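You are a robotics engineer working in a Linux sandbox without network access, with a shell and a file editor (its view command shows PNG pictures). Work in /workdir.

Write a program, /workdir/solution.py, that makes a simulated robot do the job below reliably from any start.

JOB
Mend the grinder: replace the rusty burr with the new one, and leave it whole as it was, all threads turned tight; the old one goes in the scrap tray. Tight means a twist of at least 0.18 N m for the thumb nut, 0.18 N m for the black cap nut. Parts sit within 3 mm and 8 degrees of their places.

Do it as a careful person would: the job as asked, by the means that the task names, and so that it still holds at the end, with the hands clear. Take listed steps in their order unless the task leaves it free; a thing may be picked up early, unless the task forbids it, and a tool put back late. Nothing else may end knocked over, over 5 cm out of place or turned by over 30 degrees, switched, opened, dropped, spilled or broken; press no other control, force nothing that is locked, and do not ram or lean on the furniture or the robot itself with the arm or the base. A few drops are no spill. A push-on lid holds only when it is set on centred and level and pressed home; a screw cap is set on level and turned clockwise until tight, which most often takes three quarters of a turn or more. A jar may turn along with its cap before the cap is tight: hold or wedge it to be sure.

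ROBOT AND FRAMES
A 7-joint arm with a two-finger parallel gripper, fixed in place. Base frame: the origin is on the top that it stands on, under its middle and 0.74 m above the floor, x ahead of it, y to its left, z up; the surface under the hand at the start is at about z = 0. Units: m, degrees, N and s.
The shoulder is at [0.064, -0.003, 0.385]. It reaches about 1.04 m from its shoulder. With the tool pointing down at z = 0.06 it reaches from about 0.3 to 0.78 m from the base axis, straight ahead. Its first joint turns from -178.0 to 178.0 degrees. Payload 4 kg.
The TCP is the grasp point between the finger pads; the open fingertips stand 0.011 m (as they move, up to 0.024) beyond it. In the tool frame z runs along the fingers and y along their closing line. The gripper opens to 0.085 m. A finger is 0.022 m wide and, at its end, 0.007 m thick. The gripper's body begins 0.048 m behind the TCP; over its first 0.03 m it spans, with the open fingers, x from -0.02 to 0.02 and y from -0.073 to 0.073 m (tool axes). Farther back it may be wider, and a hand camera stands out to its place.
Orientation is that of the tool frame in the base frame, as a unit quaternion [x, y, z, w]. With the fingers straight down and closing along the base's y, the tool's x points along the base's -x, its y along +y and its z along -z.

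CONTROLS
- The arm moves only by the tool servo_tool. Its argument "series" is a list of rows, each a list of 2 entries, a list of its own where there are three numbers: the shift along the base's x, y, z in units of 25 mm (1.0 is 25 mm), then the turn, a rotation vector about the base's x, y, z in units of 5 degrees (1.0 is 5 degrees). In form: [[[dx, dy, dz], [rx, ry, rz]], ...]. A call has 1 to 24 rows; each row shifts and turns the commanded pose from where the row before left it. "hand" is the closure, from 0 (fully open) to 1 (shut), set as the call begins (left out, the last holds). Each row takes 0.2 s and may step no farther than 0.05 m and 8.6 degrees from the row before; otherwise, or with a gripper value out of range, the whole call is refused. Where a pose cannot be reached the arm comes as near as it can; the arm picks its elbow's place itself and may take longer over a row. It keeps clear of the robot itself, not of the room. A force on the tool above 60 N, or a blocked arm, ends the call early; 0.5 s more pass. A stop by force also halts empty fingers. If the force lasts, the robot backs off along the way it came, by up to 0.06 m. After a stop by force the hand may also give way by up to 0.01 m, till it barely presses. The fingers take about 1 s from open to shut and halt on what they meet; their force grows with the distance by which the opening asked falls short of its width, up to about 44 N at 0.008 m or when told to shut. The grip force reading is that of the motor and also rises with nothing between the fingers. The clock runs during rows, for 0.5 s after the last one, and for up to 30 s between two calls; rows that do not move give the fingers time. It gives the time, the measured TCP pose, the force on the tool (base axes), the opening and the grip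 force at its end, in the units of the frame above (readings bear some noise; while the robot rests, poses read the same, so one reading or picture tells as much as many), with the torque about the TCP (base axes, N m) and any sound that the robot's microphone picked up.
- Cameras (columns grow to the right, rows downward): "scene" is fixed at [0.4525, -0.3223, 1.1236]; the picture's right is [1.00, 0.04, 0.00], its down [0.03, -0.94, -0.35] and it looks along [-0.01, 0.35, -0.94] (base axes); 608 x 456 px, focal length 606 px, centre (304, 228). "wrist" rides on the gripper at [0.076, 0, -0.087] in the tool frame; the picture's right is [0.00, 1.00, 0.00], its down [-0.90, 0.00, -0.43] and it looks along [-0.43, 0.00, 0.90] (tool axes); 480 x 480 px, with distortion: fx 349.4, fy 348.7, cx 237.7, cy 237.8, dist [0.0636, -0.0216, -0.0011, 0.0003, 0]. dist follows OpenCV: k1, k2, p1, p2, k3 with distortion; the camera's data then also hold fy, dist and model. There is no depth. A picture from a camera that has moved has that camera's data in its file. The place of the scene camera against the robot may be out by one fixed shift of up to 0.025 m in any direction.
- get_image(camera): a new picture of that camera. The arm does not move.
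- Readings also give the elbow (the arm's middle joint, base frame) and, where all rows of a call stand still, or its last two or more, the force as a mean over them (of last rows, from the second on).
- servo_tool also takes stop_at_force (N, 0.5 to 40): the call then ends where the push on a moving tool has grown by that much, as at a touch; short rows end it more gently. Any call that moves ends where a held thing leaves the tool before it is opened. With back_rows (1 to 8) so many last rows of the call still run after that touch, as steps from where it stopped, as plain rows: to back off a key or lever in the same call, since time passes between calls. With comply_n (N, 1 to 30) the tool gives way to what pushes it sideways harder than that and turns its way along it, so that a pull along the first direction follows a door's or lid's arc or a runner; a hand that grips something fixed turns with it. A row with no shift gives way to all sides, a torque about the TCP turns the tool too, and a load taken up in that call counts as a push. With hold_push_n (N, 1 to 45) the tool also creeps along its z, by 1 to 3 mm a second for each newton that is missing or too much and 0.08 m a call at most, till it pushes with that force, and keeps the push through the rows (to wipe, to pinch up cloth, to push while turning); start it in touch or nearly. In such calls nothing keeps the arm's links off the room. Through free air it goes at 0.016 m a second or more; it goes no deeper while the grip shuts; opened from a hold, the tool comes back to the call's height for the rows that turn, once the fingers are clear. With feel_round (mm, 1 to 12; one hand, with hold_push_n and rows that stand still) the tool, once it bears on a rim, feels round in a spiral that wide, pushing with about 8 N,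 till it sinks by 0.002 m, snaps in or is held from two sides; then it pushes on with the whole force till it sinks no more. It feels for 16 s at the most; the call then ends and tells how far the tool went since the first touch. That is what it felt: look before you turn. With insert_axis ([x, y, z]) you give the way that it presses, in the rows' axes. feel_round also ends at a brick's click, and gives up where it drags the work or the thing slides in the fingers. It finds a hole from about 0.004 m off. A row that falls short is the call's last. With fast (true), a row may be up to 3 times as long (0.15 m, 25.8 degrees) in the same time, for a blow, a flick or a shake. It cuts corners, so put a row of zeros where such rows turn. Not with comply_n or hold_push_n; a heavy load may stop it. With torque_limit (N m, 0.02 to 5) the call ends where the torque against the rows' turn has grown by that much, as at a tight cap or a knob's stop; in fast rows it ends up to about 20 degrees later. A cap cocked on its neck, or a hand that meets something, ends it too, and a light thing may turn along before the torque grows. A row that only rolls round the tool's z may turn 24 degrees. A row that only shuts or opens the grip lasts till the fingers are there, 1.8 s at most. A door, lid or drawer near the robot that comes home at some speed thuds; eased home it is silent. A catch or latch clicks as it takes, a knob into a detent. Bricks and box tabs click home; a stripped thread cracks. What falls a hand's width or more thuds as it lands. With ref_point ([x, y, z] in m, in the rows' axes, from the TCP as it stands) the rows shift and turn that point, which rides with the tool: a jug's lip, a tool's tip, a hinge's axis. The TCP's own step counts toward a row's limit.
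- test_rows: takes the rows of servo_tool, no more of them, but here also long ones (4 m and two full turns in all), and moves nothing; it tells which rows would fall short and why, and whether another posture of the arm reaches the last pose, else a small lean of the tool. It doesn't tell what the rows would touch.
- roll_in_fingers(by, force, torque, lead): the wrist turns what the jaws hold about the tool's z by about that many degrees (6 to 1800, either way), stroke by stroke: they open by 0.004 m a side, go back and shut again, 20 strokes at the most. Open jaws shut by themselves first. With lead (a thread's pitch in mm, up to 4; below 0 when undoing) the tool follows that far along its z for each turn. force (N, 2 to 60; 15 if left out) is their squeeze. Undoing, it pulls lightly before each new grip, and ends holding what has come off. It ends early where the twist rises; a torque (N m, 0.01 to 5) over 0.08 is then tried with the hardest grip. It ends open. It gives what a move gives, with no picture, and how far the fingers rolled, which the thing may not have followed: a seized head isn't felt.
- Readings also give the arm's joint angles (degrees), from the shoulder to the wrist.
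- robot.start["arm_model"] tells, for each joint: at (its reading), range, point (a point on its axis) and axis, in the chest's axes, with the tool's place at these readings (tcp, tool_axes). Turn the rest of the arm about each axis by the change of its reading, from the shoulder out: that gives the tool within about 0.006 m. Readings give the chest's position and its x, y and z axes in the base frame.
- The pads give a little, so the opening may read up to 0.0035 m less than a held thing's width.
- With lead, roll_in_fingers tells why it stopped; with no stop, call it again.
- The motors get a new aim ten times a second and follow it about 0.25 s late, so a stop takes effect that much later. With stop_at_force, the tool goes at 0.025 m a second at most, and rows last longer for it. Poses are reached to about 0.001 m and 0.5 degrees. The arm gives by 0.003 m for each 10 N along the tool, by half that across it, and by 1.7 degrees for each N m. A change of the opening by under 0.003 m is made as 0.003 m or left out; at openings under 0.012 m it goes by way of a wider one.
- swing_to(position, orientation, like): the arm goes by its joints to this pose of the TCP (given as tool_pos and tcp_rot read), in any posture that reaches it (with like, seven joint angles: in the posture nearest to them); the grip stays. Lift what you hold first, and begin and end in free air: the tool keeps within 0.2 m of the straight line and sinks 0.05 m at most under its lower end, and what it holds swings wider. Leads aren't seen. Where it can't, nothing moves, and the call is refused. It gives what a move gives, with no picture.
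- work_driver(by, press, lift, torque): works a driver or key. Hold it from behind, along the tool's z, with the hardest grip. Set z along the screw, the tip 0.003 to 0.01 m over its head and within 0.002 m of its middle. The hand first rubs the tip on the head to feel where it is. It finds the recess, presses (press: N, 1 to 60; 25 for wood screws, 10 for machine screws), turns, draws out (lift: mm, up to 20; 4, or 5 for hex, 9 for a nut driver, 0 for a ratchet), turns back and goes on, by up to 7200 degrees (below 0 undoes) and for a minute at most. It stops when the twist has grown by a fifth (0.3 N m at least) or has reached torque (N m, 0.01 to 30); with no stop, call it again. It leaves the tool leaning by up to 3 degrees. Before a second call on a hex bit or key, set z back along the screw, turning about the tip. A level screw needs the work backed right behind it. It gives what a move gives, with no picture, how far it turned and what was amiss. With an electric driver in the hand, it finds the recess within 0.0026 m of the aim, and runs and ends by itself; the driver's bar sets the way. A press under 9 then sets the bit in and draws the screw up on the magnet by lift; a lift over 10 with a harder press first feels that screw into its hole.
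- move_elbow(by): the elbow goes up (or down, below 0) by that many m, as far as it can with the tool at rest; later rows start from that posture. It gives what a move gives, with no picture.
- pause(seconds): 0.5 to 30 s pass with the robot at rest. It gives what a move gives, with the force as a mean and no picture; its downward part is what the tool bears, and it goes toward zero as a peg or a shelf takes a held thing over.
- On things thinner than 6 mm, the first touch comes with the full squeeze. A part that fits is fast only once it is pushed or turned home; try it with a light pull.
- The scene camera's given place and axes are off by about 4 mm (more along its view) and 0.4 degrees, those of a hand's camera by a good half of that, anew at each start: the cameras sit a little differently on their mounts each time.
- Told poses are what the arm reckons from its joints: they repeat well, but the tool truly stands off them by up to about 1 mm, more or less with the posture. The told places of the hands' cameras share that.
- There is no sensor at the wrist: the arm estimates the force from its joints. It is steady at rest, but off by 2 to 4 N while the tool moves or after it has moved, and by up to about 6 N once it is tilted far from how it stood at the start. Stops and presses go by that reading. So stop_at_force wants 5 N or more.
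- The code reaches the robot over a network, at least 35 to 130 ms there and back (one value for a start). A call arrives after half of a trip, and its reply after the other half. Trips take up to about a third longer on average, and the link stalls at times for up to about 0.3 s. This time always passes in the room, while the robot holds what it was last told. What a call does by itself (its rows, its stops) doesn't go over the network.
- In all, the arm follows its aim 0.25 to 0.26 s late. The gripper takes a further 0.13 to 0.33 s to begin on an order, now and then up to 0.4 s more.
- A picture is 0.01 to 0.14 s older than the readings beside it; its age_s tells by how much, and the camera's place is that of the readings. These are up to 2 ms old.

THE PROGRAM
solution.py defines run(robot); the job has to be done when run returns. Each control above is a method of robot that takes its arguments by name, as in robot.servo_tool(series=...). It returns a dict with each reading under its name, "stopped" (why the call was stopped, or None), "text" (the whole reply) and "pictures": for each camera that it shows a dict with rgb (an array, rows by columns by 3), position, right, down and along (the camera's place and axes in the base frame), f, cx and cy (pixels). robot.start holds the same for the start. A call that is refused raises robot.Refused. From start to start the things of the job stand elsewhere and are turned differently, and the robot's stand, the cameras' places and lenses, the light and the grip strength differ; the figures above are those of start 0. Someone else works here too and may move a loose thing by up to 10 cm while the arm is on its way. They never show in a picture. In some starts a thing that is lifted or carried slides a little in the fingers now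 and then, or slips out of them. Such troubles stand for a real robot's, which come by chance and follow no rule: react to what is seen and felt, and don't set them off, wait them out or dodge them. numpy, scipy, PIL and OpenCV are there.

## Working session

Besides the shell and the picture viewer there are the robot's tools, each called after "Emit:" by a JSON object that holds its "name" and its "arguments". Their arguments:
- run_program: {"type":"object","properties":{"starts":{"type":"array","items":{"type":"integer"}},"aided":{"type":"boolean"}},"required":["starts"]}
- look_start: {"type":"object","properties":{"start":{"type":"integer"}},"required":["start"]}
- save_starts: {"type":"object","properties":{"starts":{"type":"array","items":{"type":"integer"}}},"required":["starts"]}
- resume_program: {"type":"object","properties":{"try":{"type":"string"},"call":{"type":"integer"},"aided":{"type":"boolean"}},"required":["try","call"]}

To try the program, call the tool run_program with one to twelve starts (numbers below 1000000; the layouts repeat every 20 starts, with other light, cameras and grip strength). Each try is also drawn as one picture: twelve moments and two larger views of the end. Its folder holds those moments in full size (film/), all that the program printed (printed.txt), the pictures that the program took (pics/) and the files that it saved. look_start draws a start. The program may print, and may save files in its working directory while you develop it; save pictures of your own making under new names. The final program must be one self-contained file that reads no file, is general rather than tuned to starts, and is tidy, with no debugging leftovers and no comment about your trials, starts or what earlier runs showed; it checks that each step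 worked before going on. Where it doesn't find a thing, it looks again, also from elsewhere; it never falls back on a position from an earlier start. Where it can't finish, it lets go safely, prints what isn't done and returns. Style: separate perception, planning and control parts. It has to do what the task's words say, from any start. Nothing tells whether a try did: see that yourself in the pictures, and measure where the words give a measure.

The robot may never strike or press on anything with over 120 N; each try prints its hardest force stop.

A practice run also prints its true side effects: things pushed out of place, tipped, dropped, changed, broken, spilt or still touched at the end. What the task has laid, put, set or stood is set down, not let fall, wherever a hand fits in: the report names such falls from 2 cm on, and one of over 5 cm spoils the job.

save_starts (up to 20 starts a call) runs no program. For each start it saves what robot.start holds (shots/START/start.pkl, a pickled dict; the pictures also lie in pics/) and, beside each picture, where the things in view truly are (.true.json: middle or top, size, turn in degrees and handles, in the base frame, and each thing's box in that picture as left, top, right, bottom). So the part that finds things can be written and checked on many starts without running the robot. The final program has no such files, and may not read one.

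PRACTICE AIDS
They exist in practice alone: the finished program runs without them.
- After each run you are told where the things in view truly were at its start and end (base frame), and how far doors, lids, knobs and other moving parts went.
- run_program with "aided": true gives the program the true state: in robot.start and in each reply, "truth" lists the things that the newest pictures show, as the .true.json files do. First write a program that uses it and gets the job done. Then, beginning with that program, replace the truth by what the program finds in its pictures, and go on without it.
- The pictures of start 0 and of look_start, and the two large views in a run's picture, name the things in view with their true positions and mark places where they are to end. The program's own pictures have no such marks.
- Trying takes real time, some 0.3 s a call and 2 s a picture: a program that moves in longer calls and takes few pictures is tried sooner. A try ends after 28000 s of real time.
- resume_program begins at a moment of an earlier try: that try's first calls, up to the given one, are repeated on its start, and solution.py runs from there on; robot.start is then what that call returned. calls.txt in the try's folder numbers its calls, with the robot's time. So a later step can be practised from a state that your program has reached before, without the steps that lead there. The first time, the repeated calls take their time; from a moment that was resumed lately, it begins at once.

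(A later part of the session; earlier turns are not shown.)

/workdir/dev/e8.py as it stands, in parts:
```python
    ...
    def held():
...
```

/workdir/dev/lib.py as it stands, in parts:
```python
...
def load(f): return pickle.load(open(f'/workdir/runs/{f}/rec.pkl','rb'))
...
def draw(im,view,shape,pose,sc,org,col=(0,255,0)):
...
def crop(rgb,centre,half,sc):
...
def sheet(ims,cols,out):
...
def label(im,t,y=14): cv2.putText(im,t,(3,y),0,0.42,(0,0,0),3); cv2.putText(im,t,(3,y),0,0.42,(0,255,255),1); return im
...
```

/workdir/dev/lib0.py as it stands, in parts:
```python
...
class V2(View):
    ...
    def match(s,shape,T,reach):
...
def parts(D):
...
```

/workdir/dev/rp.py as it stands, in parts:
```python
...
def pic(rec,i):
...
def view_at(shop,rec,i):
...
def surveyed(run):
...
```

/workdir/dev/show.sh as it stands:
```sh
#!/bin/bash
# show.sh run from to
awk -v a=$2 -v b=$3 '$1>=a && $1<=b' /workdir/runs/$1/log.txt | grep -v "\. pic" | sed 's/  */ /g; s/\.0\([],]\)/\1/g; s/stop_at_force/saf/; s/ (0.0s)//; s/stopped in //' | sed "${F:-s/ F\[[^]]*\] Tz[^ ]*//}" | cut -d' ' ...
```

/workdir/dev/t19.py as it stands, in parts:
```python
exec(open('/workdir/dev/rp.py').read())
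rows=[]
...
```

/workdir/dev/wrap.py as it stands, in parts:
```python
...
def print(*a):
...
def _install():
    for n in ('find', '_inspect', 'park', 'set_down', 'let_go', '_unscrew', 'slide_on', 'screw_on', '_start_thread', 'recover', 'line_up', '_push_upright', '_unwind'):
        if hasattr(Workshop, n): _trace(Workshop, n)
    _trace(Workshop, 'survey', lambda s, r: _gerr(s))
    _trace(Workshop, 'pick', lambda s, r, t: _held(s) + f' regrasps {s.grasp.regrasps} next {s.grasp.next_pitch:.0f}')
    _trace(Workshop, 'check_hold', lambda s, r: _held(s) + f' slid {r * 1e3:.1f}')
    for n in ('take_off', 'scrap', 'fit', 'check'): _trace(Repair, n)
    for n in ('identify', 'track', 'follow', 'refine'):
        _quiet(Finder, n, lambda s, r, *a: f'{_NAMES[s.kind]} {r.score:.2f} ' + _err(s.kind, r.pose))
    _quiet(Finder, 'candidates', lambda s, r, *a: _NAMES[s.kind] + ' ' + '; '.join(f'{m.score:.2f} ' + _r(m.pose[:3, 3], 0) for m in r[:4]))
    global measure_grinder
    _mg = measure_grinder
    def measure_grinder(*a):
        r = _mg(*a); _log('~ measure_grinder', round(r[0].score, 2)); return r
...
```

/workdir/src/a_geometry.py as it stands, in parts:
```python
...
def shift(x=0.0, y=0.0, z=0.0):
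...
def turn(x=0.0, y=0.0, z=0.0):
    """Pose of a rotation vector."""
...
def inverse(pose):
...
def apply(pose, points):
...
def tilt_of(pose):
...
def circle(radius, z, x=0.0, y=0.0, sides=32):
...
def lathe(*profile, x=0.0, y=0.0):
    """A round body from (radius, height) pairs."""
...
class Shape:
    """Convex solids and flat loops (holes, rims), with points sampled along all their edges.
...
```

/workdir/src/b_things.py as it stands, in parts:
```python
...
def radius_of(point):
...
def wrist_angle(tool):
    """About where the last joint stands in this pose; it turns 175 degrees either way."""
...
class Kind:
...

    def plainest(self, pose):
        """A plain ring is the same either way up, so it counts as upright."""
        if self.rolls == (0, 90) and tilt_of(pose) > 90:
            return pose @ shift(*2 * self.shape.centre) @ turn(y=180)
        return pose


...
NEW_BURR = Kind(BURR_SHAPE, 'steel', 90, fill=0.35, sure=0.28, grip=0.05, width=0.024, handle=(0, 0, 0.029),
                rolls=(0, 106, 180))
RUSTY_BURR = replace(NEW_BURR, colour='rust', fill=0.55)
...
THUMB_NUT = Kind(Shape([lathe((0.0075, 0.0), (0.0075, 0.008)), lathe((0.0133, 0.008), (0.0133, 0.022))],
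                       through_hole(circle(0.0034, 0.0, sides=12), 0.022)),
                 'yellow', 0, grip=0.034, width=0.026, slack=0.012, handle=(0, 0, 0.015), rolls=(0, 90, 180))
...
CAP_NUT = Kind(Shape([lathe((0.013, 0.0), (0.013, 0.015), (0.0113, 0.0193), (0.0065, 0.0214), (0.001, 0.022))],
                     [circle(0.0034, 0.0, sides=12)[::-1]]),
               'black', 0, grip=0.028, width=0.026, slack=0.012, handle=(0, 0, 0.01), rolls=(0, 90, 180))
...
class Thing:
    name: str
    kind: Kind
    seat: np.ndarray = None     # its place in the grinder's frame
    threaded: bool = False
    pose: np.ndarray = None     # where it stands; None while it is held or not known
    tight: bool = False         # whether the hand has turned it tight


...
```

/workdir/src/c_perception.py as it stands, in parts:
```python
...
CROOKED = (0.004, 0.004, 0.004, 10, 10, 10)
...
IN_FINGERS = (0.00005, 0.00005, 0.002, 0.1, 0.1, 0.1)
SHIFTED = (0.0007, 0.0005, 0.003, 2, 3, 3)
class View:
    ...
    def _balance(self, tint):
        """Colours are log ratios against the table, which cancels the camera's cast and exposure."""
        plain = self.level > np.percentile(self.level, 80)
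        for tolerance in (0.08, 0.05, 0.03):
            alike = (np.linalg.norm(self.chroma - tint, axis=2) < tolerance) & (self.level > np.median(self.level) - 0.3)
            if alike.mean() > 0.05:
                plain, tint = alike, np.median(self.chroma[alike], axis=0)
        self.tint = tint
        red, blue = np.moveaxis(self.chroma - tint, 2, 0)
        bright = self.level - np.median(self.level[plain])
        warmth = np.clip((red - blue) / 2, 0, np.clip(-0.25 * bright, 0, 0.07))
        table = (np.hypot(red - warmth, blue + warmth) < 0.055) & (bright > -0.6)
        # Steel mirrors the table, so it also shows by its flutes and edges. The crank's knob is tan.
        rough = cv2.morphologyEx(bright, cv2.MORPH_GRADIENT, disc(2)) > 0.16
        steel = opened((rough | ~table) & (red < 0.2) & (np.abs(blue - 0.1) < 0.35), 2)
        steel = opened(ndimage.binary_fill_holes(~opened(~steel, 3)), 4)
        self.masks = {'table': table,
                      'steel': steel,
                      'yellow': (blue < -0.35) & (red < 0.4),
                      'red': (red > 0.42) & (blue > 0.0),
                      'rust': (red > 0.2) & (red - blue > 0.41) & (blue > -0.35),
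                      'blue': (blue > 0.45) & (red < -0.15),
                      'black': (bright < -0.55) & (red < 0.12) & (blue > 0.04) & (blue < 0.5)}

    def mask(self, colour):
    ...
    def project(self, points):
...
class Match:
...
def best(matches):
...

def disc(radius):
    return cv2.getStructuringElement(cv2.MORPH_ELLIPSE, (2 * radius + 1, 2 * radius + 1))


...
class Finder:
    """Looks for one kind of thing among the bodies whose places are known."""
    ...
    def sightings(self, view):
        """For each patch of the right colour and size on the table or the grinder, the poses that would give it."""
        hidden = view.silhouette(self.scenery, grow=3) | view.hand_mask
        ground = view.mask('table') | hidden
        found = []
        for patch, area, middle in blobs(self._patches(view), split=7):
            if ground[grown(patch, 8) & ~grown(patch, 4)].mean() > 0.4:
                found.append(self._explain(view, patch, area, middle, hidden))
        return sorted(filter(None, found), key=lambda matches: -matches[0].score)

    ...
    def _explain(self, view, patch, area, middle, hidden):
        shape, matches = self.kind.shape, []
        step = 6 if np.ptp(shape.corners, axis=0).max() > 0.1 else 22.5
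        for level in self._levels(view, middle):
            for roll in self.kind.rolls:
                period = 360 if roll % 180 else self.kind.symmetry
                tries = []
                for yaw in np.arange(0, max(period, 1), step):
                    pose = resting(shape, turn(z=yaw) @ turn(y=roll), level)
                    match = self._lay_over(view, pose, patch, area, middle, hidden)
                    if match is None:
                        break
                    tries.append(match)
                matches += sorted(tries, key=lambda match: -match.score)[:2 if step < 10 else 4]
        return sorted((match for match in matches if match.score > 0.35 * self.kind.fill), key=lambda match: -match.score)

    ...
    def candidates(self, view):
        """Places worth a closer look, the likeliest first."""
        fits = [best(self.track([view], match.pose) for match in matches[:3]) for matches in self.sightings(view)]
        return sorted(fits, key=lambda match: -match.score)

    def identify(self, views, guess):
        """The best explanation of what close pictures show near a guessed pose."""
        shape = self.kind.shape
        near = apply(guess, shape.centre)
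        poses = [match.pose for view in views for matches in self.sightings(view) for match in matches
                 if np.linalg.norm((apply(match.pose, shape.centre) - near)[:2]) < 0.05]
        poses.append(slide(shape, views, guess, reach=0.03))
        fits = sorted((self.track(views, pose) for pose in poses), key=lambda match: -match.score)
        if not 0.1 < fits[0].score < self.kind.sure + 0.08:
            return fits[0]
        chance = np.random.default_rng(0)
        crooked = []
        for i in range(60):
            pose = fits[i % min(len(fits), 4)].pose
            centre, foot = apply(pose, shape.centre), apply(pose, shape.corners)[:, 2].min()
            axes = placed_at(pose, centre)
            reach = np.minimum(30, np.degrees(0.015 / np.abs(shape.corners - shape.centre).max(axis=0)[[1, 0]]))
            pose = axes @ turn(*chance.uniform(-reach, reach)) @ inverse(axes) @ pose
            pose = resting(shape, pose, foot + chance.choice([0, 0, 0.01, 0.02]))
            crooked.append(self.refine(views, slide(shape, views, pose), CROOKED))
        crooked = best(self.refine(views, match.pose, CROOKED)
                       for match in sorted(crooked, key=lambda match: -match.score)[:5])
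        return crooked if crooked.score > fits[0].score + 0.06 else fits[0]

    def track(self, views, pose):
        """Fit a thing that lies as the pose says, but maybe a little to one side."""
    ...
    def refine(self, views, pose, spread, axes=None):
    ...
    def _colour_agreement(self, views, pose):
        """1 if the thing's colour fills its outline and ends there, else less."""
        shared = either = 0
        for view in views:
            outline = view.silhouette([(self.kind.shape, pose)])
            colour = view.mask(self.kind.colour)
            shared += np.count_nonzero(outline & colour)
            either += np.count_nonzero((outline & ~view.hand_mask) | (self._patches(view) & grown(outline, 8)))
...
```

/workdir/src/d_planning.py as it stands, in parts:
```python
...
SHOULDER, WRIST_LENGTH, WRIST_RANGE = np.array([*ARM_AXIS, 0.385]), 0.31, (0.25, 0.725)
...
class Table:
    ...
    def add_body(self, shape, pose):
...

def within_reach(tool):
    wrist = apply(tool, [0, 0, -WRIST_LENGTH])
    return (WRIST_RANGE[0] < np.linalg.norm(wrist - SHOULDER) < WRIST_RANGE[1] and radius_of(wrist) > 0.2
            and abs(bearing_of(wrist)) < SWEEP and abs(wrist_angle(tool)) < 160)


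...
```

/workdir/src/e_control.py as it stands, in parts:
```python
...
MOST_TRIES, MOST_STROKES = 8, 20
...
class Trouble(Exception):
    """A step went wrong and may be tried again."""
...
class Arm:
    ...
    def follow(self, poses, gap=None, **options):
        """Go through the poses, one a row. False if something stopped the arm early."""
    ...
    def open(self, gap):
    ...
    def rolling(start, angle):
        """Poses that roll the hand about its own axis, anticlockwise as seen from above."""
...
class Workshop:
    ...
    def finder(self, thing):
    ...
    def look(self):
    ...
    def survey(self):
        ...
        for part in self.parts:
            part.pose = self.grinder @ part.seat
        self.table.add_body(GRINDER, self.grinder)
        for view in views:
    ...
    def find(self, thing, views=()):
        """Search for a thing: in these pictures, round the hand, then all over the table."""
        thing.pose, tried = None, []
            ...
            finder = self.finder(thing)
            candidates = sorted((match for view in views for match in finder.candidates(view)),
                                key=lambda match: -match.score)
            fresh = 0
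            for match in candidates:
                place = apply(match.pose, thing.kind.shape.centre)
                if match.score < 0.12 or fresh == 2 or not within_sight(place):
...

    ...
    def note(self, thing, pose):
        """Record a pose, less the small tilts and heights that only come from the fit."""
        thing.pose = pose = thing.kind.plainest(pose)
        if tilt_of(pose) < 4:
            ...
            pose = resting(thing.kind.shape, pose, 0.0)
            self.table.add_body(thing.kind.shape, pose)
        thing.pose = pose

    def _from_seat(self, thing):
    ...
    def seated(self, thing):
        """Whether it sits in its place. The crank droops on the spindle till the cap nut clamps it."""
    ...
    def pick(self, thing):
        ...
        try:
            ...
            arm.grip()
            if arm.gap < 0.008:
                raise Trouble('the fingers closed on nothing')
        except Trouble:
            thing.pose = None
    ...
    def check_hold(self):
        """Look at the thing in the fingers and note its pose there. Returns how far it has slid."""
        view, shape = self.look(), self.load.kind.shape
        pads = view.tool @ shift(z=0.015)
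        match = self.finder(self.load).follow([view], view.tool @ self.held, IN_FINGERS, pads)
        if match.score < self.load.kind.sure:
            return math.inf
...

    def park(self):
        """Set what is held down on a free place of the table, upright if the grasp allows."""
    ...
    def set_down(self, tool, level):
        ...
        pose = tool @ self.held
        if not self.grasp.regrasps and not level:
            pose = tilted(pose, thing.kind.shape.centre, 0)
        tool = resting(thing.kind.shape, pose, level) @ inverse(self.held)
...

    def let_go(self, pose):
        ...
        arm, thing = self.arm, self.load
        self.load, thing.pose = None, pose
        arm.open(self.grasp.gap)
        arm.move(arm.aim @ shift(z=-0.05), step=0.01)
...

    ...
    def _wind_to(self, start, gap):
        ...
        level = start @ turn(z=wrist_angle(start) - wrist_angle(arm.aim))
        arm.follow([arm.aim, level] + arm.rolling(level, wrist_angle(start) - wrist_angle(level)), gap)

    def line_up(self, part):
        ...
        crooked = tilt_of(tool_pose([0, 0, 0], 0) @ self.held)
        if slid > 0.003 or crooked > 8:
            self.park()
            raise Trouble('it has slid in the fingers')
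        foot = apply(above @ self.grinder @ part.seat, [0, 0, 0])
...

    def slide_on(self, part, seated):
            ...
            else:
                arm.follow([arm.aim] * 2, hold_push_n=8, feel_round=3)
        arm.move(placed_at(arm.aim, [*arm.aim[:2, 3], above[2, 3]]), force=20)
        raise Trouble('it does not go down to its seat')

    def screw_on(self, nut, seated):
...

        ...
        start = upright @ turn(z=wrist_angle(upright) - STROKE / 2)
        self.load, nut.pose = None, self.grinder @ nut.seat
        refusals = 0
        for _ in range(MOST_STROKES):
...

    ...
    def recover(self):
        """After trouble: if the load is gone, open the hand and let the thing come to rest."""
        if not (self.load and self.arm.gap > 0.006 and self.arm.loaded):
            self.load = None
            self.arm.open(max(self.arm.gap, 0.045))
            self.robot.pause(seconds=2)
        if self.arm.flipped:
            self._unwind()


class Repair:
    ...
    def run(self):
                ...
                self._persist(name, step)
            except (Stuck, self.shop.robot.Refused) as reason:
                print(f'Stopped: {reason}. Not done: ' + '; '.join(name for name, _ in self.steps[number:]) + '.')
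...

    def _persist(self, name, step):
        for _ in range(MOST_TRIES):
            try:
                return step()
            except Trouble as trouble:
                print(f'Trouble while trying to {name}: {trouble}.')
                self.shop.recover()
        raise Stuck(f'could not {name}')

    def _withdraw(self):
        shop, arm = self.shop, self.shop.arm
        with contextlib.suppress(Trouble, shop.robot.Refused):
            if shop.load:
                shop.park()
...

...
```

```bash
cd /workdir; grep -n "INJECTED\|PRINT\|= held\|~ identify" runs/017_start13/log.txt | sed 's/  */ /g' | cut -d: -f2- | awk '$1>395 && $1<620' | cut -c1-140; echo; grep -n "INJECTED\|PRINT\|= held\|~ identify" runs/017_start16/log.txt | sed 's/  */ /g' | cut -d: -f2- | awk '$1>455 && $1<600' | cut -c1-140; grep -h -A1 _START_THREAD runs/01[36]*/log.txt | grep -o "d\[[^]]*\].*p\[[^]]*\]" | awk '{print $1, $NF}' | sed 's/.*,\(-[0-9.]*\)\] .*,\([0-9.]*\)\]/\1 \2/' | sort -k2 -n | awk '{printf "%s/%s ", $1, $2}'
```

```text
 407 899.2 = held [-0.5,0.0,33.5] crook 0.2 regrasps 0 next 0
 412 921.2 INJECTED TIP
 416 941.8 PRINT Trouble while trying to fit the left thumb nut: tipped.
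 431 967.7 ~ identify thumb nut 0.48 at [420.0,-658.0,13.0] yaw -36 tilt 90.0 ERR [0.2,-0.4,0.3] dyaw 0.0 truetilt 90 (0.6s)
 439 976.2 = held [0.4,11.0,18.0] crook 90.0 regrasps 2 next 15
 444 981.7 = held [0.4,11.0,18.0] crook 90.0 slid 0.1
 455 1000.1 ~ identify thumb nut 0.47 at [369.0,-537.0,13.0] yaw 30 tilt 90.0 ERR [0.2,-0.5,0.2] dyaw 0.0 truetilt 90 (0.7s)
 463 1009.5 = held [12.3,-0.2,24.8] crook 58.2 regrasps 1 next -38
 469 1019.4 = held [12.3,-0.2,25.0] crook 58.2 slid 0.2
 480 1038.7 ~ identify thumb nut 0.67 at [336.0,-483.0,11.0] yaw -4 tilt 0.0 ERR [0.9,0.0,0.0] dyaw 0.0 truetilt 0 (0.6s)
 488 1046.6 = held [0.1,0.0,33.8] crook 0.3 regrasps 0 next 0
 493 1055.5 = held [0.1,0.0,33.8] crook 0.3 slid inf
 497 1061.6 = held [0.1,-0.0,33.6] crook 0.3 slid 0.1
 503 1070.7 PRINT Trouble while trying to fit the left thumb nut: it has slid in the fingers.
 513 1081.9 = held [0.4,0.0,33.9] crook 0.2 regrasps 0 next 0
 517 1089.4 = held [0.4,0.0,33.9] crook 0.2 slid inf
 521 1095.6 = held [0.4,-0.0,33.1] crook 0.2 slid 0.8
 527 1104.9 PRINT Trouble while trying to fit the left thumb nut: it has slid in the fingers.
 537 1115.9 = held [-0.3,0.0,33.9] crook 0.3 regrasps 0 next 0
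 541 1123.4 = held [-0.3,-0.1,33.9] crook 0.3 slid 0.1
 583 1239.2 = held [0.3,0.0,26.7] crook 0.3 regrasps 0 next 0
 588 1260.4 INJECTED TIP
 592 1281.9 PRINT Trouble while trying to fit the collar: tipped.
 600 1294.7 ~ identify black collar 0.68 at [426.0,-453.0,7.0] yaw 0 tilt 0.0 ERR [0.3,-0.1,-0.0] dyaw 0.0 truetilt 0 (0.5s)
 608 1302.3 = held [0.6,0.0,25.7] crook 0.0 regrasps 0 next 0
 612 1309.4 = held [0.6,-0.0,25.3] crook 0.0 slid 0.4

 463 1041.3 = held [-0.4,0.0,34.8] crook 0.2 regrasps 0 next 0
 465 1042.7 PRINT Trouble while trying to fit the left thumb nut: it slipped out of the fingers.
 473 1055.4 ~ identify thumb nut 0.53 at [517.0,488.0,13.0] yaw 125 tilt 90.0 ERR [-0.6,-0.6,0.3] dyaw 0.0 truetilt 90 (0.5s)
 481 1066.3 = held [-13.8,-0.0,21.6] crook 75.0 regrasps 1 next 55
 487 1076.2 = held [-13.8,-0.0,21.7] crook 74.9 slid 0.1
 499 1096.8 ~ identify thumb nut 0.69 at [546.0,471.0,11.0] yaw -2 tilt 0.0 ERR [-0.3,-0.8,0.1] dyaw 0.0 truetilt 0 (0.6s)
 507 1105.1 = held [0.5,0.0,34.0] crook 0.3 regrasps 0 next 0
 510 1109.4 PRINT Trouble while trying to fit the left thumb nut: it slipped out of the fingers.
 519 1123.1 ~ identify thumb nut 0.68 at [567.0,445.0,11.0] yaw 3 tilt 0.0 ERR [-0.6,-0.5,0.1] dyaw 0.0 truetilt 0 (0.6s)
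 528 1134.3 PRINT Trouble while trying to fit the left thumb nut: it is not where it was expected.
 536 1146.7 ~ identify thumb nut 0.59 at [660.0,459.0,11.0] yaw 3 tilt 0.0 ERR [-0.4,-1.0,0.1] dyaw 0.0 truetilt 0 (0.5s)
 545 1157.3 = held [-4.2,-0.0,32.5] crook 14.9 regrasps 1 next 15
 550 1164.0 = held [-4.2,0.0,32.8] crook 14.9 slid 0.3
 561 1182.3 ~ identify thumb nut 0.63 at [387.0,454.0,11.0] yaw 6 tilt 0.0 ERR [-0.6,-0.8,0.1] dyaw 0.0 truetilt 0 (0.5s)
 569 1190.7 = held [0.4,0.0,33.7] crook 0.1 regrasps 0 next 0
 573 1197.1 = held [0.4,0.0,33.8] crook 0.1 slid 0.1
-16.3/115.8 -16.1/116.0 -15.7/116.1 -15.9/116.1 -16.4/116.1 -16.2/116.2 -15.6/116.3 -15.6/116.3 -15.8/116.3 -15.8/116.3 -15.8/116.4 -15.9/116.4 -16.2/116.4 -16.3/116.4 -15.4/116.5 -16.0/116.5 -15.1/116.6 -16.0/116.6 -16.4/116.6 -16.0/116.7 -17.0/116.7 -15.4/116.8 -15.4/116.8 -15.8/116.8 -16.1/116.8 -15.4/116.9 -16.0/117.0 -16.2/117.1 -15.8/117.3 -16.5/117.3 -15.6/117.5 -16.6/120.2 -14.8/187.2 -15.4/188.0 -15.8/189.0 -14.9/189.7 -14.5/189.8 -14.8/189.9 -14.8/190.0 -14.9/190.1 -15.2/190.1 -15.3/190.1 -14.3/190.2 -15.3/190.3 -15.4/190.4 -14.5/190.5 -15.2/191.5 -14.9/193.4 
```

```bash
cd /workdir; dev/show.sh 017_start13 488 494;  dev/show.sh 017_start13 516 518; dev/show.sh 017_start13 540 542; python dev/t18.py 017_start13 'thumb nut' 493 517 541
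```

```text
488 . servo 1 d[0,0,0] r[0,0,0] {'hand': 1.0} -> p[335.4,-482.9,33.8] h-94 g24.7 J16,-23,40,-16 
488 = held [0.1,0,33.8] crook 0.3 regrasps 0 next 0
488 LINE_UP left thumb nut
490 . servo 3 d[0,0,40] r[0,0,0] {'saf': 20} -> p[335.1,-483.1,74.2] h-94 g24.7 J18,-22,43,-17 
491 . servo 24 d[7.3,238.3,61.5] r[0,0,182] -> p[342,-244.3,135.8] h88 g24.7 J-27,35,30,95 
492 . servo 2 d[-2.5,9.3,0] r[0,0,8] -> p[340.7,-235.3,136.2] h96 g24.7 J-29,38,30,100 
492 CHECK_HOLD
493 ~ follow thumb nut 0.25 at [341,-235,114] yaw -180 tilt 0.2 ERR [-0.1,-0.3,0.6] dyaw 0.0 truetilt 0 (0.6s)
493 = held [0.1,0,33.8] crook 0.3 slid inf
493 PARK
516 . servo 22 d[8.2,84.2,61.5] r[0,0,158] -> p[339.4,-235.7,135.3] h100 g25.1 J-31,40,30,102 
516 CHECK_HOLD
517 ~ follow thumb nut 0.31 at [340,-236,113] yaw 180 tilt 0.4 ERR [0,0.2,0.1] dyaw 0.0 truetilt 0 (0.6s)
517 = held [0.4,0,33.9] crook 0.2 slid inf
517 PARK
540 . servo 22 d[7.7,85,61.5] r[0,0,156] -> p[340.1,-235.8,135.4] h103 g26.2 J-32,40,31,104 
540 CHECK_HOLD
541 ~ follow thumb nut 0.36 at [341,-236,112] yaw 160 tilt 0.3 ERR [0.8,-0.1,0.3] dyaw 0.0 truetilt 0 (0.6s)
541 = held [-0.3,-0.1,33.9] crook 0.3 slid 0.1
542 . servo 3 d[-0.2,0.8,-9.8] r[-0,0,0] {'saf': 8} -> p[340.3,-234.5,125.4] h103 g26.2 J-30,42,30,102 
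```

View /workdir/v/b.png

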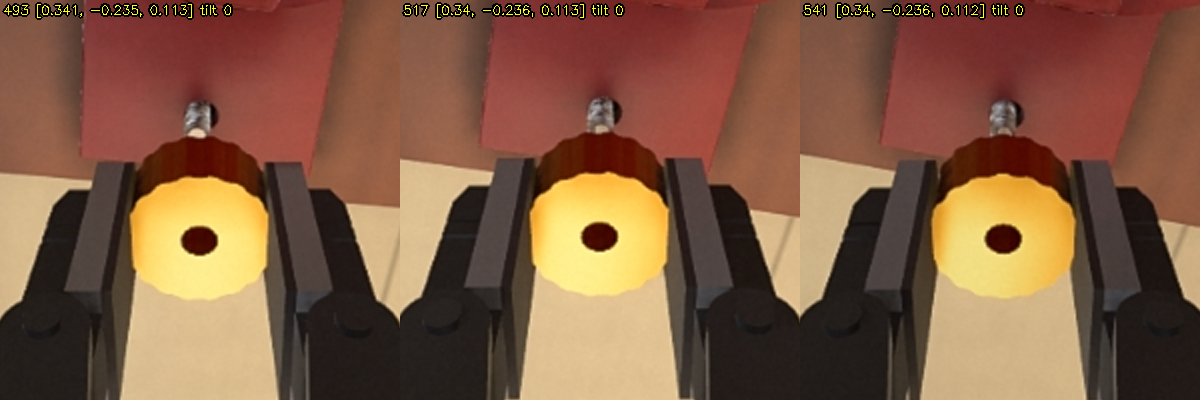

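```bash
cd /workdir; cat > dev/low.py <<'EOF'
import sys,glob,re,collections,numpy as np
runs=sorted(sum((glob.glob(f'/workdir/runs/{a}_start*') for a in sys.argv[1:]),[]))
S=collections.defaultdict(list)
for r in runs:
    ctx=[]
    for l in open(r+'/log.txt'):
        m=re.match(r' *\d+ +[\d.]+ ( *)([A-Z_]+)( .*)?$',l)
        if m and m[2] not in('PRINT','INJECTED'):
            d=len(m[1])//2; ctx=ctx[:d]+[m[2]]
        m=re.match(r' *(\d+) +[\d.]+ ( *)~ (\w+) ([a-z ]+) ([\d.]+) at',l)
        if m and m[3]!='identify':
            c=ctx[:len(m[2])//2]
            S[(m[4],c[-1] if c else '',m[3])].append((float(m[5]),r.split('/')[-1].replace('_start','/')+':'+m[1]))
for k in sorted(S):
    a=sorted(S[k]); print(f'{k[0]:15s}{k[1]:11s}{k[2]:7s} n{len(a):3d} med {a[len(a)//2][0]:.2f} low',' '.join(f'{s:.2f}({w})' for s,w in a[:4]))
EOF
python dev/low.py 012 013 014 015 016 017
```

```text
black cap nut  CHECK      refine  n 30 med 0.60 low 0.51(013/8:436) 0.51(017/1:786) 0.52(017/1:786) 0.52(017/1:786)
black cap nut  CHECK_HOLD follow  n 60 med 0.63 low 0.48(015/8:57) 0.50(017/13:683) 0.52(016/100:54) 0.53(013/8:55)
black cap nut  LET_GO     follow  n 22 med 0.55 low 0.46(013/9:429) 0.47(013/8:428) 0.48(016/107:427) 0.51(016/100:460)
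black cap nut  LET_GO     track   n 35 med 0.61 low 0.53(016/100:60) 0.54(016/114:60) 0.55(013/7:59) 0.55(014/17:60)
black cap nut  PICK       follow  n 76 med 0.59 low 0.47(017/8:26) 0.48(014/12:26) 0.48(017/8:30) 0.50(012/9:27)
black cap nut  PICK       refine  n  2 med 0.60 low 0.53(012/9:33) 0.60(012/0:32)
black cap nut  PICK       track   n 59 med 0.61 low 0.31(014/11:67) 0.31(017/1:712) 0.40(014/11:84) 0.45(014/11:80)
black collar   CHECK      refine  n 28 med 0.42 low 0.29(016/100:468) 0.31(013/4:426) 0.37(013/9:437) 0.38(013/10:435)
black collar   CHECK_HOLD follow  n 64 med 0.56 low 0.45(015/8:95) 0.47(016/100:93) 0.48(013/8:93) 0.48(013/9:95)
black collar   LET_GO     follow  n 24 med 0.54 low 0.47(013/8:366) 0.49(014/11:621) 0.50(013/10:355) 0.50(013/9:365)
black collar   LET_GO     track   n 37 med 0.63 low 0.56(016/100:99) 0.57(013/9:101) 0.59(013/8:99) 0.59(014/11:134)
black collar   PICK       follow  n 78 med 0.59 low 0.47(014/11:118) 0.47(014/11:122) 0.48(013/10:83) 0.49(013/9:85)
black collar   PICK       refine  n  2 med 0.53 low 0.45(012/9:92) 0.53(012/0:91)
black collar   PICK       track   n 67 med 0.63 low 0.00(013/15:344) 0.00(014/11:569) 0.31(017/16:636) 0.46(017/1:524)
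bmill scrap    SCRAP      track   n 62 med 0.58 low 0.37(013/15:215) 0.41(015/8:216) 0.42(013/15:204) 0.43(017/8:212)
grinder crank  CHECK      refine  n 30 med 0.31 low 0.14(017/1:786) 0.16(017/16:759) 0.18(017/13:778) 0.19(013/9:437)
grinder crank  CHECK_HOLD follow  n 59 med 0.54 low 0.36(012/9:76) 0.37(016/100:74) 0.37(016/107:72) 0.39(013/1:73)
grinder crank  LET_GO     follow  n 22 med 0.67 low 0.60(013/9:388) 0.60(016/100:413) 0.62(017/16:689) 0.63(013/8:387)
grinder crank  LET_GO     track   n 35 med 0.60 low 0.46(016/100:80) 0.52(013/8:80) 0.52(014/11:115) 0.52(014/12:79)
grinder crank  PICK       follow  n 74 med 0.66 low 0.51(014/16:71) 0.51(015/10:67) 0.52(016/114:67) 0.53(017/8:66)
grinder crank  PICK       refine  n  2 med 0.64 low 0.62(012/9:71) 0.64(012/0:70)
grinder crank  PICK       track   n 59 med 0.61 low 0.05(014/11:624) 0.33(014/11:665) 0.38(014/11:661) 0.45(017/1:635)
grinder hopper CHECK      refine  n 28 med 0.61 low 0.53(013/8:436) 0.54(016/100:468) 0.55(013/9:437) 0.57(017/1:786)
grinder hopper CHECK_HOLD follow  n 61 med 0.51 low 0.42(017/8:307) 0.43(016/100:249) 0.44(013/9:253) 0.45(013/8:251)
grinder hopper LET_GO     follow  n 27 med 0.62 low 0.56(017/8:315) 0.57(015/8:288) 0.59(013/8:261) 0.59(016/100:257)
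grinder hopper LET_GO     track   n 34 med 0.59 low 0.52(014/11:229) 0.53(016/100:193) 0.55(012/9:199) 0.55(013/9:194)
grinder hopper PICK       follow  n 72 med 0.58 low 0.47(016/100:181) 0.49(012/9:186) 0.50(017/8:177) 0.51(013/3:179)
grinder hopper PICK       refine  n  2 med 0.54 low 0.47(012/9:188) 0.54(012/0:189)
grinder hopper PICK       track   n 72 med 0.55 low 0.02(017/1:279) 0.06(017/8:286) 0.47(016/100:244) 0.49(014/11:282)
new burr       CHECK_HOLD follow  n 48 med 0.55 low 0.46(012/9:379) 0.47(013/6:226) 0.48(012/9:420) 0.50(013/9:230)
new burr       LET_GO     follow  n 29 med 0.56 low 0.41(017/16:322) 0.42(013/2:234) 0.42(014/17:238) 0.42(017/13:304)
new burr       LET_GO     track   n  3 med 0.50 low 0.50(012/9:426) 0.50(017/8:235) 0.58(012/0:418)
new burr       PICK       follow  n  4 med 0.59 low 0.55(012/9:262) 0.56(012/9:258) 0.59(012/0:256) 0.66(012/0:252)
new burr       PICK       refine  n  4 med 0.58 low 0.53(012/0:233) 0.55(012/9:232) 0.58(012/9:264) 0.62(012/0:258)
new burr       PICK       track   n 74 med 0.52 low 0.00(015/1:239) 0.10(015/16:219) 0.32(015/1:254) 0.36(015/1:250)
rusty burr     CHECK_HOLD follow  n 31 med 0.63 low 0.51(017/10:209) 0.54(016/100:208) 0.54(017/1:211) 0.55(015/8:208)
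rusty burr     LET_GO     track   n 31 med 0.66 low 0.35(015/10:212) 0.36(016/100:214) 0.37(017/10:215) 0.40(013/10:213)
rusty burr     PICK       follow  n 68 med 0.44 low 0.33(013/9:202) 0.35(015/8:197) 0.36(015/8:201) 0.37(013/8:199)
rusty burr     PICK       refine  n  2 med 0.53 low 0.46(012/9:209) 0.53(012/0:210)
rusty burr     PICK       track   n  8 med 0.61 low 0.54(017/16:246) 0.60(015/13:218) 0.60(017/16:242) 0.61(015/13:222)
thumb nut      CHECK      refine  n 56 med 0.71 low 0.60(016/100:468) 0.61(013/5:441) 0.63(017/13:778) 0.64(017/13:778)
thumb nut      CHECK_HOLD follow  n139 med 0.59 low 0.25(017/13:493) 0.31(017/13:517) 0.36(017/13:541) 0.39(014/11:513)
thumb nut      LET_GO     follow  n 48 med 0.65 low 0.41(014/11:399) 0.42(017/13:575) 0.45(016/100:370) 0.53(013/6:342)
thumb nut      LET_GO     track   n 77 med 0.55 low 0.38(014/11:468) 0.41(013/9:137) 0.41(014/11:336) 0.41(016/107:133)
thumb nut      PICK       follow  n144 med 0.67 low 0.54(013/3:102) 0.54(017/10:137) 0.56(013/9:144) 0.56(014/14:139)
thumb nut      PICK       refine  n  4 med 0.62 low 0.52(012/9:149) 0.59(012/0:112) 0.62(012/0:149) 0.69(012/9:112)
thumb nut      PICK       track   n171 med 0.64 low 0.00(017/16:526) 0.30(014/11:471) 0.40(013/4:302) 0.41(014/11:360)
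```

```bash
cd /workdir; cp -r src /tmp/src_017; python - <<'EOF'
def edit(p,*pairs):
    s=open(p).read()
    for a,b in pairs:
        assert s.count(a)==1,(p,a,s.count(a))
        s=s.replace(a,b)
    open(p,'w').write(s)
edit('src/b_things.py',
('''    def plainest(self, pose):
        """A plain ring is the same either way up, so it counts as upright."""
        if self.rolls == (0, 90) and tilt_of(pose) > 90:
            return pose @ shift(*2 * self.shape.centre) @ turn(y=180)
        return pose
''','''    def plainest(self, pose, last):
        """Of poses that look the same: a plain ring counts as upright, a long thing as turned least from `last`."""
        if self.rolls == (0, 90) and tilt_of(pose) > 90:
            return pose @ shift(*2 * self.shape.centre) @ turn(y=180)
        if self.symmetry == 180 and last is not None and pose[:3, 1] @ last[:3, 1] < 0:
            return pose @ turn(z=180)
        return pose
'''),
('''    pose: np.ndarray = None     # where it stands; None while it is held or not known
''','''    pose: np.ndarray = None     # where it stands; None while it is held or not known
    last: np.ndarray = None     # where it was last seen or let go
'''))
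edit('src/c_perception.py',
('''        self.masks = {'table': table,
''','''        self.masks = {'table': table,
                      'glare': (self.level > np.log(250)) & (bright > 0.05),
'''),
('''        if not 0.1 < fits[0].score < self.kind.sure + 0.08:
            return fits[0]
        chance''','''        if 0.1 < fits[0].score < self.kind.sure + 0.08:
            crooked = self._fit_crooked(views, fits[:4])
            fits = [crooked] if crooked.score > fits[0].score + 0.06 else fits
        return self.either_way_up(views, fits[0])

    def _fit_crooked(self, views, fits):
        """The best fit among poses that lean, as on an edge or on another thing."""
        shape, chance'''),
('''shape, chance = np.random.default_rng(0)''','''shape, chance = self.kind.shape, np.random.default_rng(0)'''),
('fits[i % min(len(fits), 4)].pose','fits[i % len(fits)].pose'),
('''        crooked = best(self.refine(views, match.pose, CROOKED)
                       for match in sorted(crooked, key=lambda match: -match.score)[:5])
        return crooked if crooked.score > fits[0].score + 0.06 else fits[0]
''','''        return best(self.refine(views, match.pose, CROOKED) for match in ranked(crooked)[:5])

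    def either_way_up(self, views, match):
        """A nut has much the same outline from both ends, so try it turned over as well."""
        if 180 not in self.kind.rolls:
            return match
        other = self.refine(views, match.pose @ shift(z=2 * self.kind.handle[2]) @ turn(y=180), SHIFTED)
        return other if other.score > match.score + 0.02 else match
'''),
('''def disc(radius):''','''def ranked(matches):
    return sorted(matches, key=lambda match: -match.score)


def disc(radius):'''),
('''matches += sorted(tries, key=lambda match: -match.score)[:2 if step < 10 else 4]''','''matches += ranked(tries)[:2 if step < 10 else 4]'''),
('''        return sorted((match for match in matches if match.score > 0.35 * self.kind.fill), key=lambda match: -match.score)''',
 '''        return ranked(match for match in matches if match.score > 0.35 * self.kind.fill)'''),
('''        """Places worth a closer look, the likeliest first."""
        fits = [best(self.track([view], match.pose) for match in matches[:3]) for matches in self.sightings(view)]
        return sorted(fits, key=lambda match: -match.score)''','''        """Places worth a closer look."""
        return [best(self.track([view], match.pose) for match in matches[:3]) for matches in self.sightings(view)]'''),
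('''        return sorted(filter(None, found), key=lambda matches: -matches[0].score)''','''        return list(filter(None, found))'''),
('''        fits = sorted((self.track(views, pose) for pose in poses), key=lambda match: -match.score)''','''        fits = ranked(self.track(views, pose) for pose in poses)'''),
('''            colour = view.mask(self.kind.colour)
''','''            colour = view.mask(self.kind.colour) | view.mask('glare')
'''))
edit('src/d_planning.py',
('''def within_reach(tool):
    wrist = apply(tool, [0, 0, -WRIST_LENGTH])
    return (WRIST_RANGE[0] < np.linalg.norm(wrist - SHOULDER) < WRIST_RANGE[1] and radius_of(wrist) > 0.2
''','''def within_reach(tool):
    """A hand that leans steeply needs its wrist well out from the base, or the elbow drops."""
    wrist, nearest = apply(tool, [0, 0, -WRIST_LENGTH]), 0.2 if tilt_of(tool) > 160 else 0.33
    return (WRIST_RANGE[0] < np.linalg.norm(wrist - SHOULDER) < WRIST_RANGE[1] and radius_of(wrist) > nearest
'''))
edit('src/e_control.py',
('''            part.pose = self.grinder @ part.seat
        self.table''','''            part.pose = part.last = self.grinder @ part.seat
        self.table'''),
('''        """Search for a thing: in these pictures, round the hand, then all over the table."""''',
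 '''        """Search for a thing: in these pictures, round the hand and where it last was, then all over the table."""'''),
('''            candidates = sorted((match for view in views for match in finder.candidates(view)),
                                key=lambda match: -match.score)
            fresh = 0
            for match in candidates:
''','''            candidates, fresh = [match for view in views for match in finder.candidates(view)], 0
            if views and thing.last is not None:
                candidates.append(Match(thing.last, 0.15))
            for match in ranked(candidates):
'''),
('thing.pose = pose = thing.kind.plainest(pose)','thing.pose = pose = thing.kind.plainest(pose, thing.last)'),
('''            self.table.add_body(thing.kind.shape, pose)
        thing.pose = pose
''','''            self.table.add_body(thing.kind.shape, pose)
        thing.pose = thing.last = pose
'''),
('''        view, shape = self.look(), self.load.kind.shape
        pads = view.tool @ shift(z=0.015)
        match = self.finder(self.load).follow([view], view.tool @ self.held, IN_FINGERS, pads)
        if match.score < self.load.kind.sure:''','''        view, shape, finder = self.look(), self.load.kind.shape, self.finder(self.load)
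        pads = view.tool @ shift(z=0.015)
        match = finder.either_way_up([view], finder.follow([view], view.tool @ self.held, IN_FINGERS, pads))
        if match.score < 0.75 * self.load.kind.sure:'''),
('''        if not self.grasp.regrasps and not level:
''','''        if not self.grasp.regrasps and not level and tilt_of(pose) < 40:
'''),
('''        self.load, thing.pose = None, pose
''','''        self.load, thing.pose, thing.last = None, pose, pose
'''),
('''        arm.follow([arm.aim, level] + arm.rolling(level, wrist_angle(start) - wrist_angle(level)), gap)
''','''        if not arm.follow([arm.aim, level] + arm.rolling(level, wrist_angle(start) - wrist_angle(level)), gap):
            raise Trouble('the open fingers caught on something')
'''),
('''        if slid > 0.003 or crooked > 8:
            self.park()
''','''        if slid > 0.003 or crooked > 8:
'''),
('''        self.load, nut.pose = None, self.grinder @ nut.seat
''','''        self.load, nut.last = None, self.grinder @ nut.seat
'''),
('''            if arm.gap < 0.008:
                nut.pose = None
                raise Trouble('it has fallen off''','''            if arm.gap < 0.008:
                raise Trouble('it has fallen off'''),
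('''                arm.follow([arm.aim] * 2, hold_push_n=8, feel_round=3)
            pressed''','''                arm.follow([arm.aim] * 2, hold_push_n=8, feel_round=3)
            if arm.height < seated[2, 3] + 0.0015:
                break
            pressed'''),
('''        """After trouble: if the load is gone, open the hand and let the thing come to rest."""
        if not (self.load and self.arm.gap > 0.006 and self.arm.loaded):
            self.load = None
            self.arm.open(max(self.arm.gap, 0.045))
            self.robot.pause(seconds=2)
        if self.arm.flipped:
''','''        """After trouble: set the load down for a fresh look, or let what has fallen come to rest."""
        arm, thing = self.arm, self.load
        if thing and arm.loaded and arm.gap > 0.006:
            self.park()
            thing.pose = None
        else:
            if thing:
                self.load, thing.last = None, arm.aim @ self.held
            arm.open(max(arm.gap, 0.045))
            self.robot.pause(seconds=2)
        if arm.flipped:
'''),
('''            except (Stuck, self.shop.robot.Refused) as reason:''','''            except Stuck as reason:'''),
('''        for _ in range(MOST_TRIES):
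            try:
                return step()
            except Trouble as trouble:
                print(f'Trouble while trying to {name}: {trouble}.')
                self.shop.recover()
''','''        for attempt in range(MOST_TRIES):
            try:
                if attempt:
                    self.shop.recover()
                return step()
            except (Trouble, self.shop.robot.Refused) as trouble:
                print(f'Trouble while trying to {name}: {trouble}.')
'''),
('''        with contextlib.suppress(Trouble, shop.robot.Refused):
            if shop.load:''','''        with contextlib.suppress(Trouble, Stuck, shop.robot.Refused):
            if shop.load:'''))
EOF
sed -i "s/for n in ('identify', 'track', 'follow', 'refine')/for n in ('identify', 'track', 'follow', 'refine', 'either_way_up')/; s/for m in r\[:4\]/for m in ranked(r)[:4]/" dev/wrap.py
dev/mk.sh dev; cat > dev/t20.py <<'EOF'
exec(open('/workdir/dev/rp.py').read())
import re
# margins of the end-over-end test on every recorded in-hand picture
out={}
for run in [r.split('/')[-1] for a in sys.argv[1:] for r in sorted(glob.glob(f'/workdir/runs/{a}_start*'))]:
    try: rec,shop=surveyed(run)
    except BaseException as e: print(run,'no survey'); continue
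    for p in shop.parts: p.pose=None
    L=open(f'/workdir/runs/{run}/log.txt').read().split('\n')
    for k,l in enumerate(L):
        if 'CHECK_HOLD' in l and '~ follow' in L[k+2] and '= held' in L[k+3]:
            kind={'thumb nut':THUMB_NUT,'black cap nut':CAP_NUT,'new burr':NEW_BURR,'rusty burr':RUSTY_BURR}.get(re.search(r'follow ([a-z ]+) ',L[k+2])[1])
            m=re.search(r'held (\S+) crook (\S+)',L[k+3])
            if not kind or float(m[2])>3: continue
            i=int(L[k+2].split()[0]); v=view_at(shop,rec,i); held=shift(*np.array(eval(m[1]))/1e3)@turn(x=180)
            f=Finder(kind,shop.grinder,[]); 
            a=best(f.refine([v],v.tool@held@turn(z=y),IN_FINGERS,v.tool@shift(z=.015)) for y in (0,30,60))
            b=f.refine([v],a.pose@shift(z=2*kind.handle[2])@turn(y=180),SHIFTED)
            out.setdefault(kind.colour,[]).append((round(b.score-a.score,2),round(a.score,2),run[1:].replace('_start','/'),i))
for c,a in out.items(): print(c,len(a),sorted(a)[::-1][:7],'lowest',sorted(x[1:] for x in a)[:3])
EOF
python dev/t20.py 013 016 017
```

```text
1774 solution.py
black 42 [(-0.12, 0.6, '16/100', 426), (-0.14, 0.56, '17/13', 55), (np.float64(-0.15), np.float64(0.53), '16/100', 54), (-0.17, 0.63, '13/5', 401), (np.float64(-0.17), 0.56, '16/114', 407), (-0.17, 0.56, '13/8', 55), (-0.19, 0.65, '16/107', 53)] lowest [(np.float64(0.53), '16/100', 54), (0.56, '13/8', 55), (0.56, '16/114', 407)]
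yellow 92 [(np.float64(0.03), np.float64(0.42), '17/8', 348), (0.01, 0.42, '17/8', 414), (np.float64(0.0), np.float64(0.44), '17/8', 383), (-0.19, 0.5, '13/8', 165), (np.float64(-0.19), np.float64(0.47), '17/13', 541), (np.float64(-0.2), np.float64(0.55), '13/8', 317), (np.float64(-0.21), np.float64(0.54), '16/107', 313)] lowest [(np.float64(0.42), '17/8', 348), (0.42, '17/8', 414), (np.float64(0.44), '17/8', 383)]
rust 22 [(np.float64(-0.36), 0.5, '16/100', 208), (np.float64(-0.4), 0.58, '13/5', 208), (np.float64(-0.41), 0.53, '13/7', 207), (np.float64(-0.42), 0.47, '13/9', 209), (np.float64(-0.43), 0.53, '17/10', 209), (np.float64(-0.44), 0.59, '17/5', 209), (np.float64(-0.44), 0.57, '13/6', 206)] lowest [(0.47, '13/9', 209), (0.5, '16/100', 208), (0.53, '13/7', 207)]
steel 24 [(-0.19, 0.53, '13/5', 228), (-0.21, 0.5, '17/1', 237), (-0.21, 0.44, '13/2', 226), (-0.22, 0.53, '16/107', 226), (-0.22, 0.43, '13/6', 226), (-0.22, 0.41, '13/9', 230), (-0.24, 0.5, '13/1', 227)] lowest [(0.41, '13/9', 230), (0.43, '13/6', 226), (0.44, '13/2', 226)]
```

```bash
cd /workdir; cat > dev/t21.py <<'EOF'
exec(open('/workdir/dev/rp.py').read())
rec,shop=surveyed('017_start8')
ims=[]
for i,h in ((348,(-.4,0,34.6)),(383,(-1.1,-.4,31.9)),(414,(-1.1,-.4,32))):
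    v=view_at(shop,rec,i); held=shift(*np.array(h)/1e3)@turn(x=180); f=Finder(THUMB_NUT,shop.grinder,[])
    a=f.refine([v],v.tool@held,IN_FINGERS,v.tool@shift(z=.015))
    b=f.refine([v],a.pose@shift(z=0.03)@turn(y=180),SHIFTED)
    print(i,a.score,b.score,f._colour_agreement([v],b.pose),(inverse(v.tool)@b.pose)[:3,3]*1e3,tilt_of(b.pose))
    im,org=crop(pic(rec,i)['rgb'],v.project([apply(b.pose,[0,0,.011])])[0],65,3)
    draw(im,v,THUMB_NUT.shape,b.pose,3,org); ims.append(label(im,f'{i} {b.score:.2f}'))
sheet(ims,3,'/workdir/v/b.png')
EOF
python dev/t21.py
```

```text
348 0.3974853785750434 0.4362830145583795 0.9993020009306653 [ 0.17 -0.21  4.36] 177.66984126402116
383 0.40424024241577794 0.4408820080857907 1.0 [-0.52 -0.35  2.47] 177.77147438446553
414 0.3817011450337656 0.42526498282106967 1.0 [-0.37 -0.37  2.67] 178.26983621098947
```

View /workdir/v/b.png

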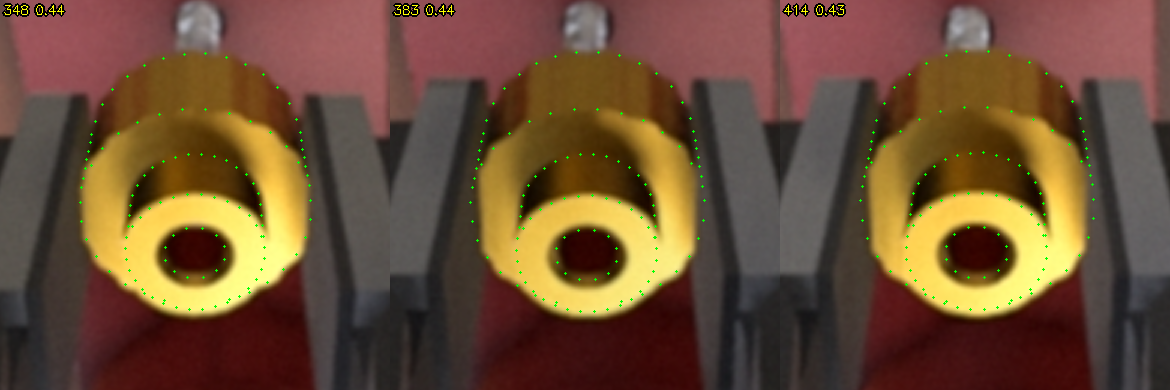

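```bash
cd /workdir; cat > dev/t22.py <<'EOF'
exec(open('/workdir/dev/rp.py').read())
rec,shop=surveyed('017_start8')
cases=[]
for i,h in ((348,(-.4,0,34.6)),(383,(-1.1,-.4,31.9)),(414,(-1.1,-.4,32))):
    v=view_at(shop,rec,i); cases.append(([v],v.tool@shift(*np.array(h)/1e3)@turn(x=180)@shift(z=0.03)@turn(y=180)))
for p in shop.parts: p.pose=None
V=[view_at(shop,rec,i) for i in (333,335)]
m=shop.finder(shop.parts[4]).identify(V,shift(.52,.001,0)); print(m.score,tilt_of(m.pose),apply(m.pose,[0,0,.011])*1e3)
cases+=[(V,m.pose),([view_at(shop,rec,342)],m.pose)]
for neck,hole in itertools.product((7.5,7.8,8.0,8.3),(3.4,3.8,4.1,4.4)):
    n,h=neck/1e3,hole/1e3
    K=replace(THUMB_NUT,shape=Shape([lathe((n,0.0),(n,0.008)),lathe((0.0133,0.008),(0.0133,0.022))],[circle(h,0.0,sides=12)[::-1],circle(0.0034,0.022,sides=12)]))
    f=Finder(K,shop.grinder,[])
    print(neck,hole,[round(float(f.refine(V,f.refine(V,p,SHIFTED).pose,SHIFTED).score),2) for V,p in cases])
EOF
python dev/t22.py
```

```text
0.44279276692244124 32.3129827567802 [522.55  -2.62   9.91]
7.5 3.4 [0.44, 0.44, 0.43, 0.45, 0.44]
7.5 3.8 [0.47, 0.46, 0.46, 0.45, 0.44]
7.5 4.1 [0.53, 0.52, 0.52, 0.45, 0.44]
7.5 4.4 [0.54, 0.55, 0.53, 0.45, 0.44]
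7.8 3.4 [0.54, 0.53, 0.53, 0.44, 0.44]
7.8 3.8 [0.55, 0.54, 0.54, 0.44, 0.44]
7.8 4.1 [0.6, 0.59, 0.6, 0.44, 0.44]
7.8 4.4 [0.64, 0.64, 0.64, 0.44, 0.44]
8.0 3.4 [0.53, 0.54, 0.53, 0.45, 0.44]
8.0 3.8 [0.53, 0.54, 0.54, 0.45, 0.44]
8.0 4.1 [0.58, 0.59, 0.59, 0.45, 0.44]
8.0 4.4 [0.62, 0.64, 0.65, 0.45, 0.44]
8.3 3.4 [0.44, 0.47, 0.47, 0.44, 0.44]
8.3 3.8 [0.43, 0.46, 0.46, 0.44, 0.44]
8.3 4.1 [0.48, 0.49, 0.5, 0.44, 0.44]
8.3 4.4 [0.54, 0.56, 0.56, 0.44, 0.44]
```

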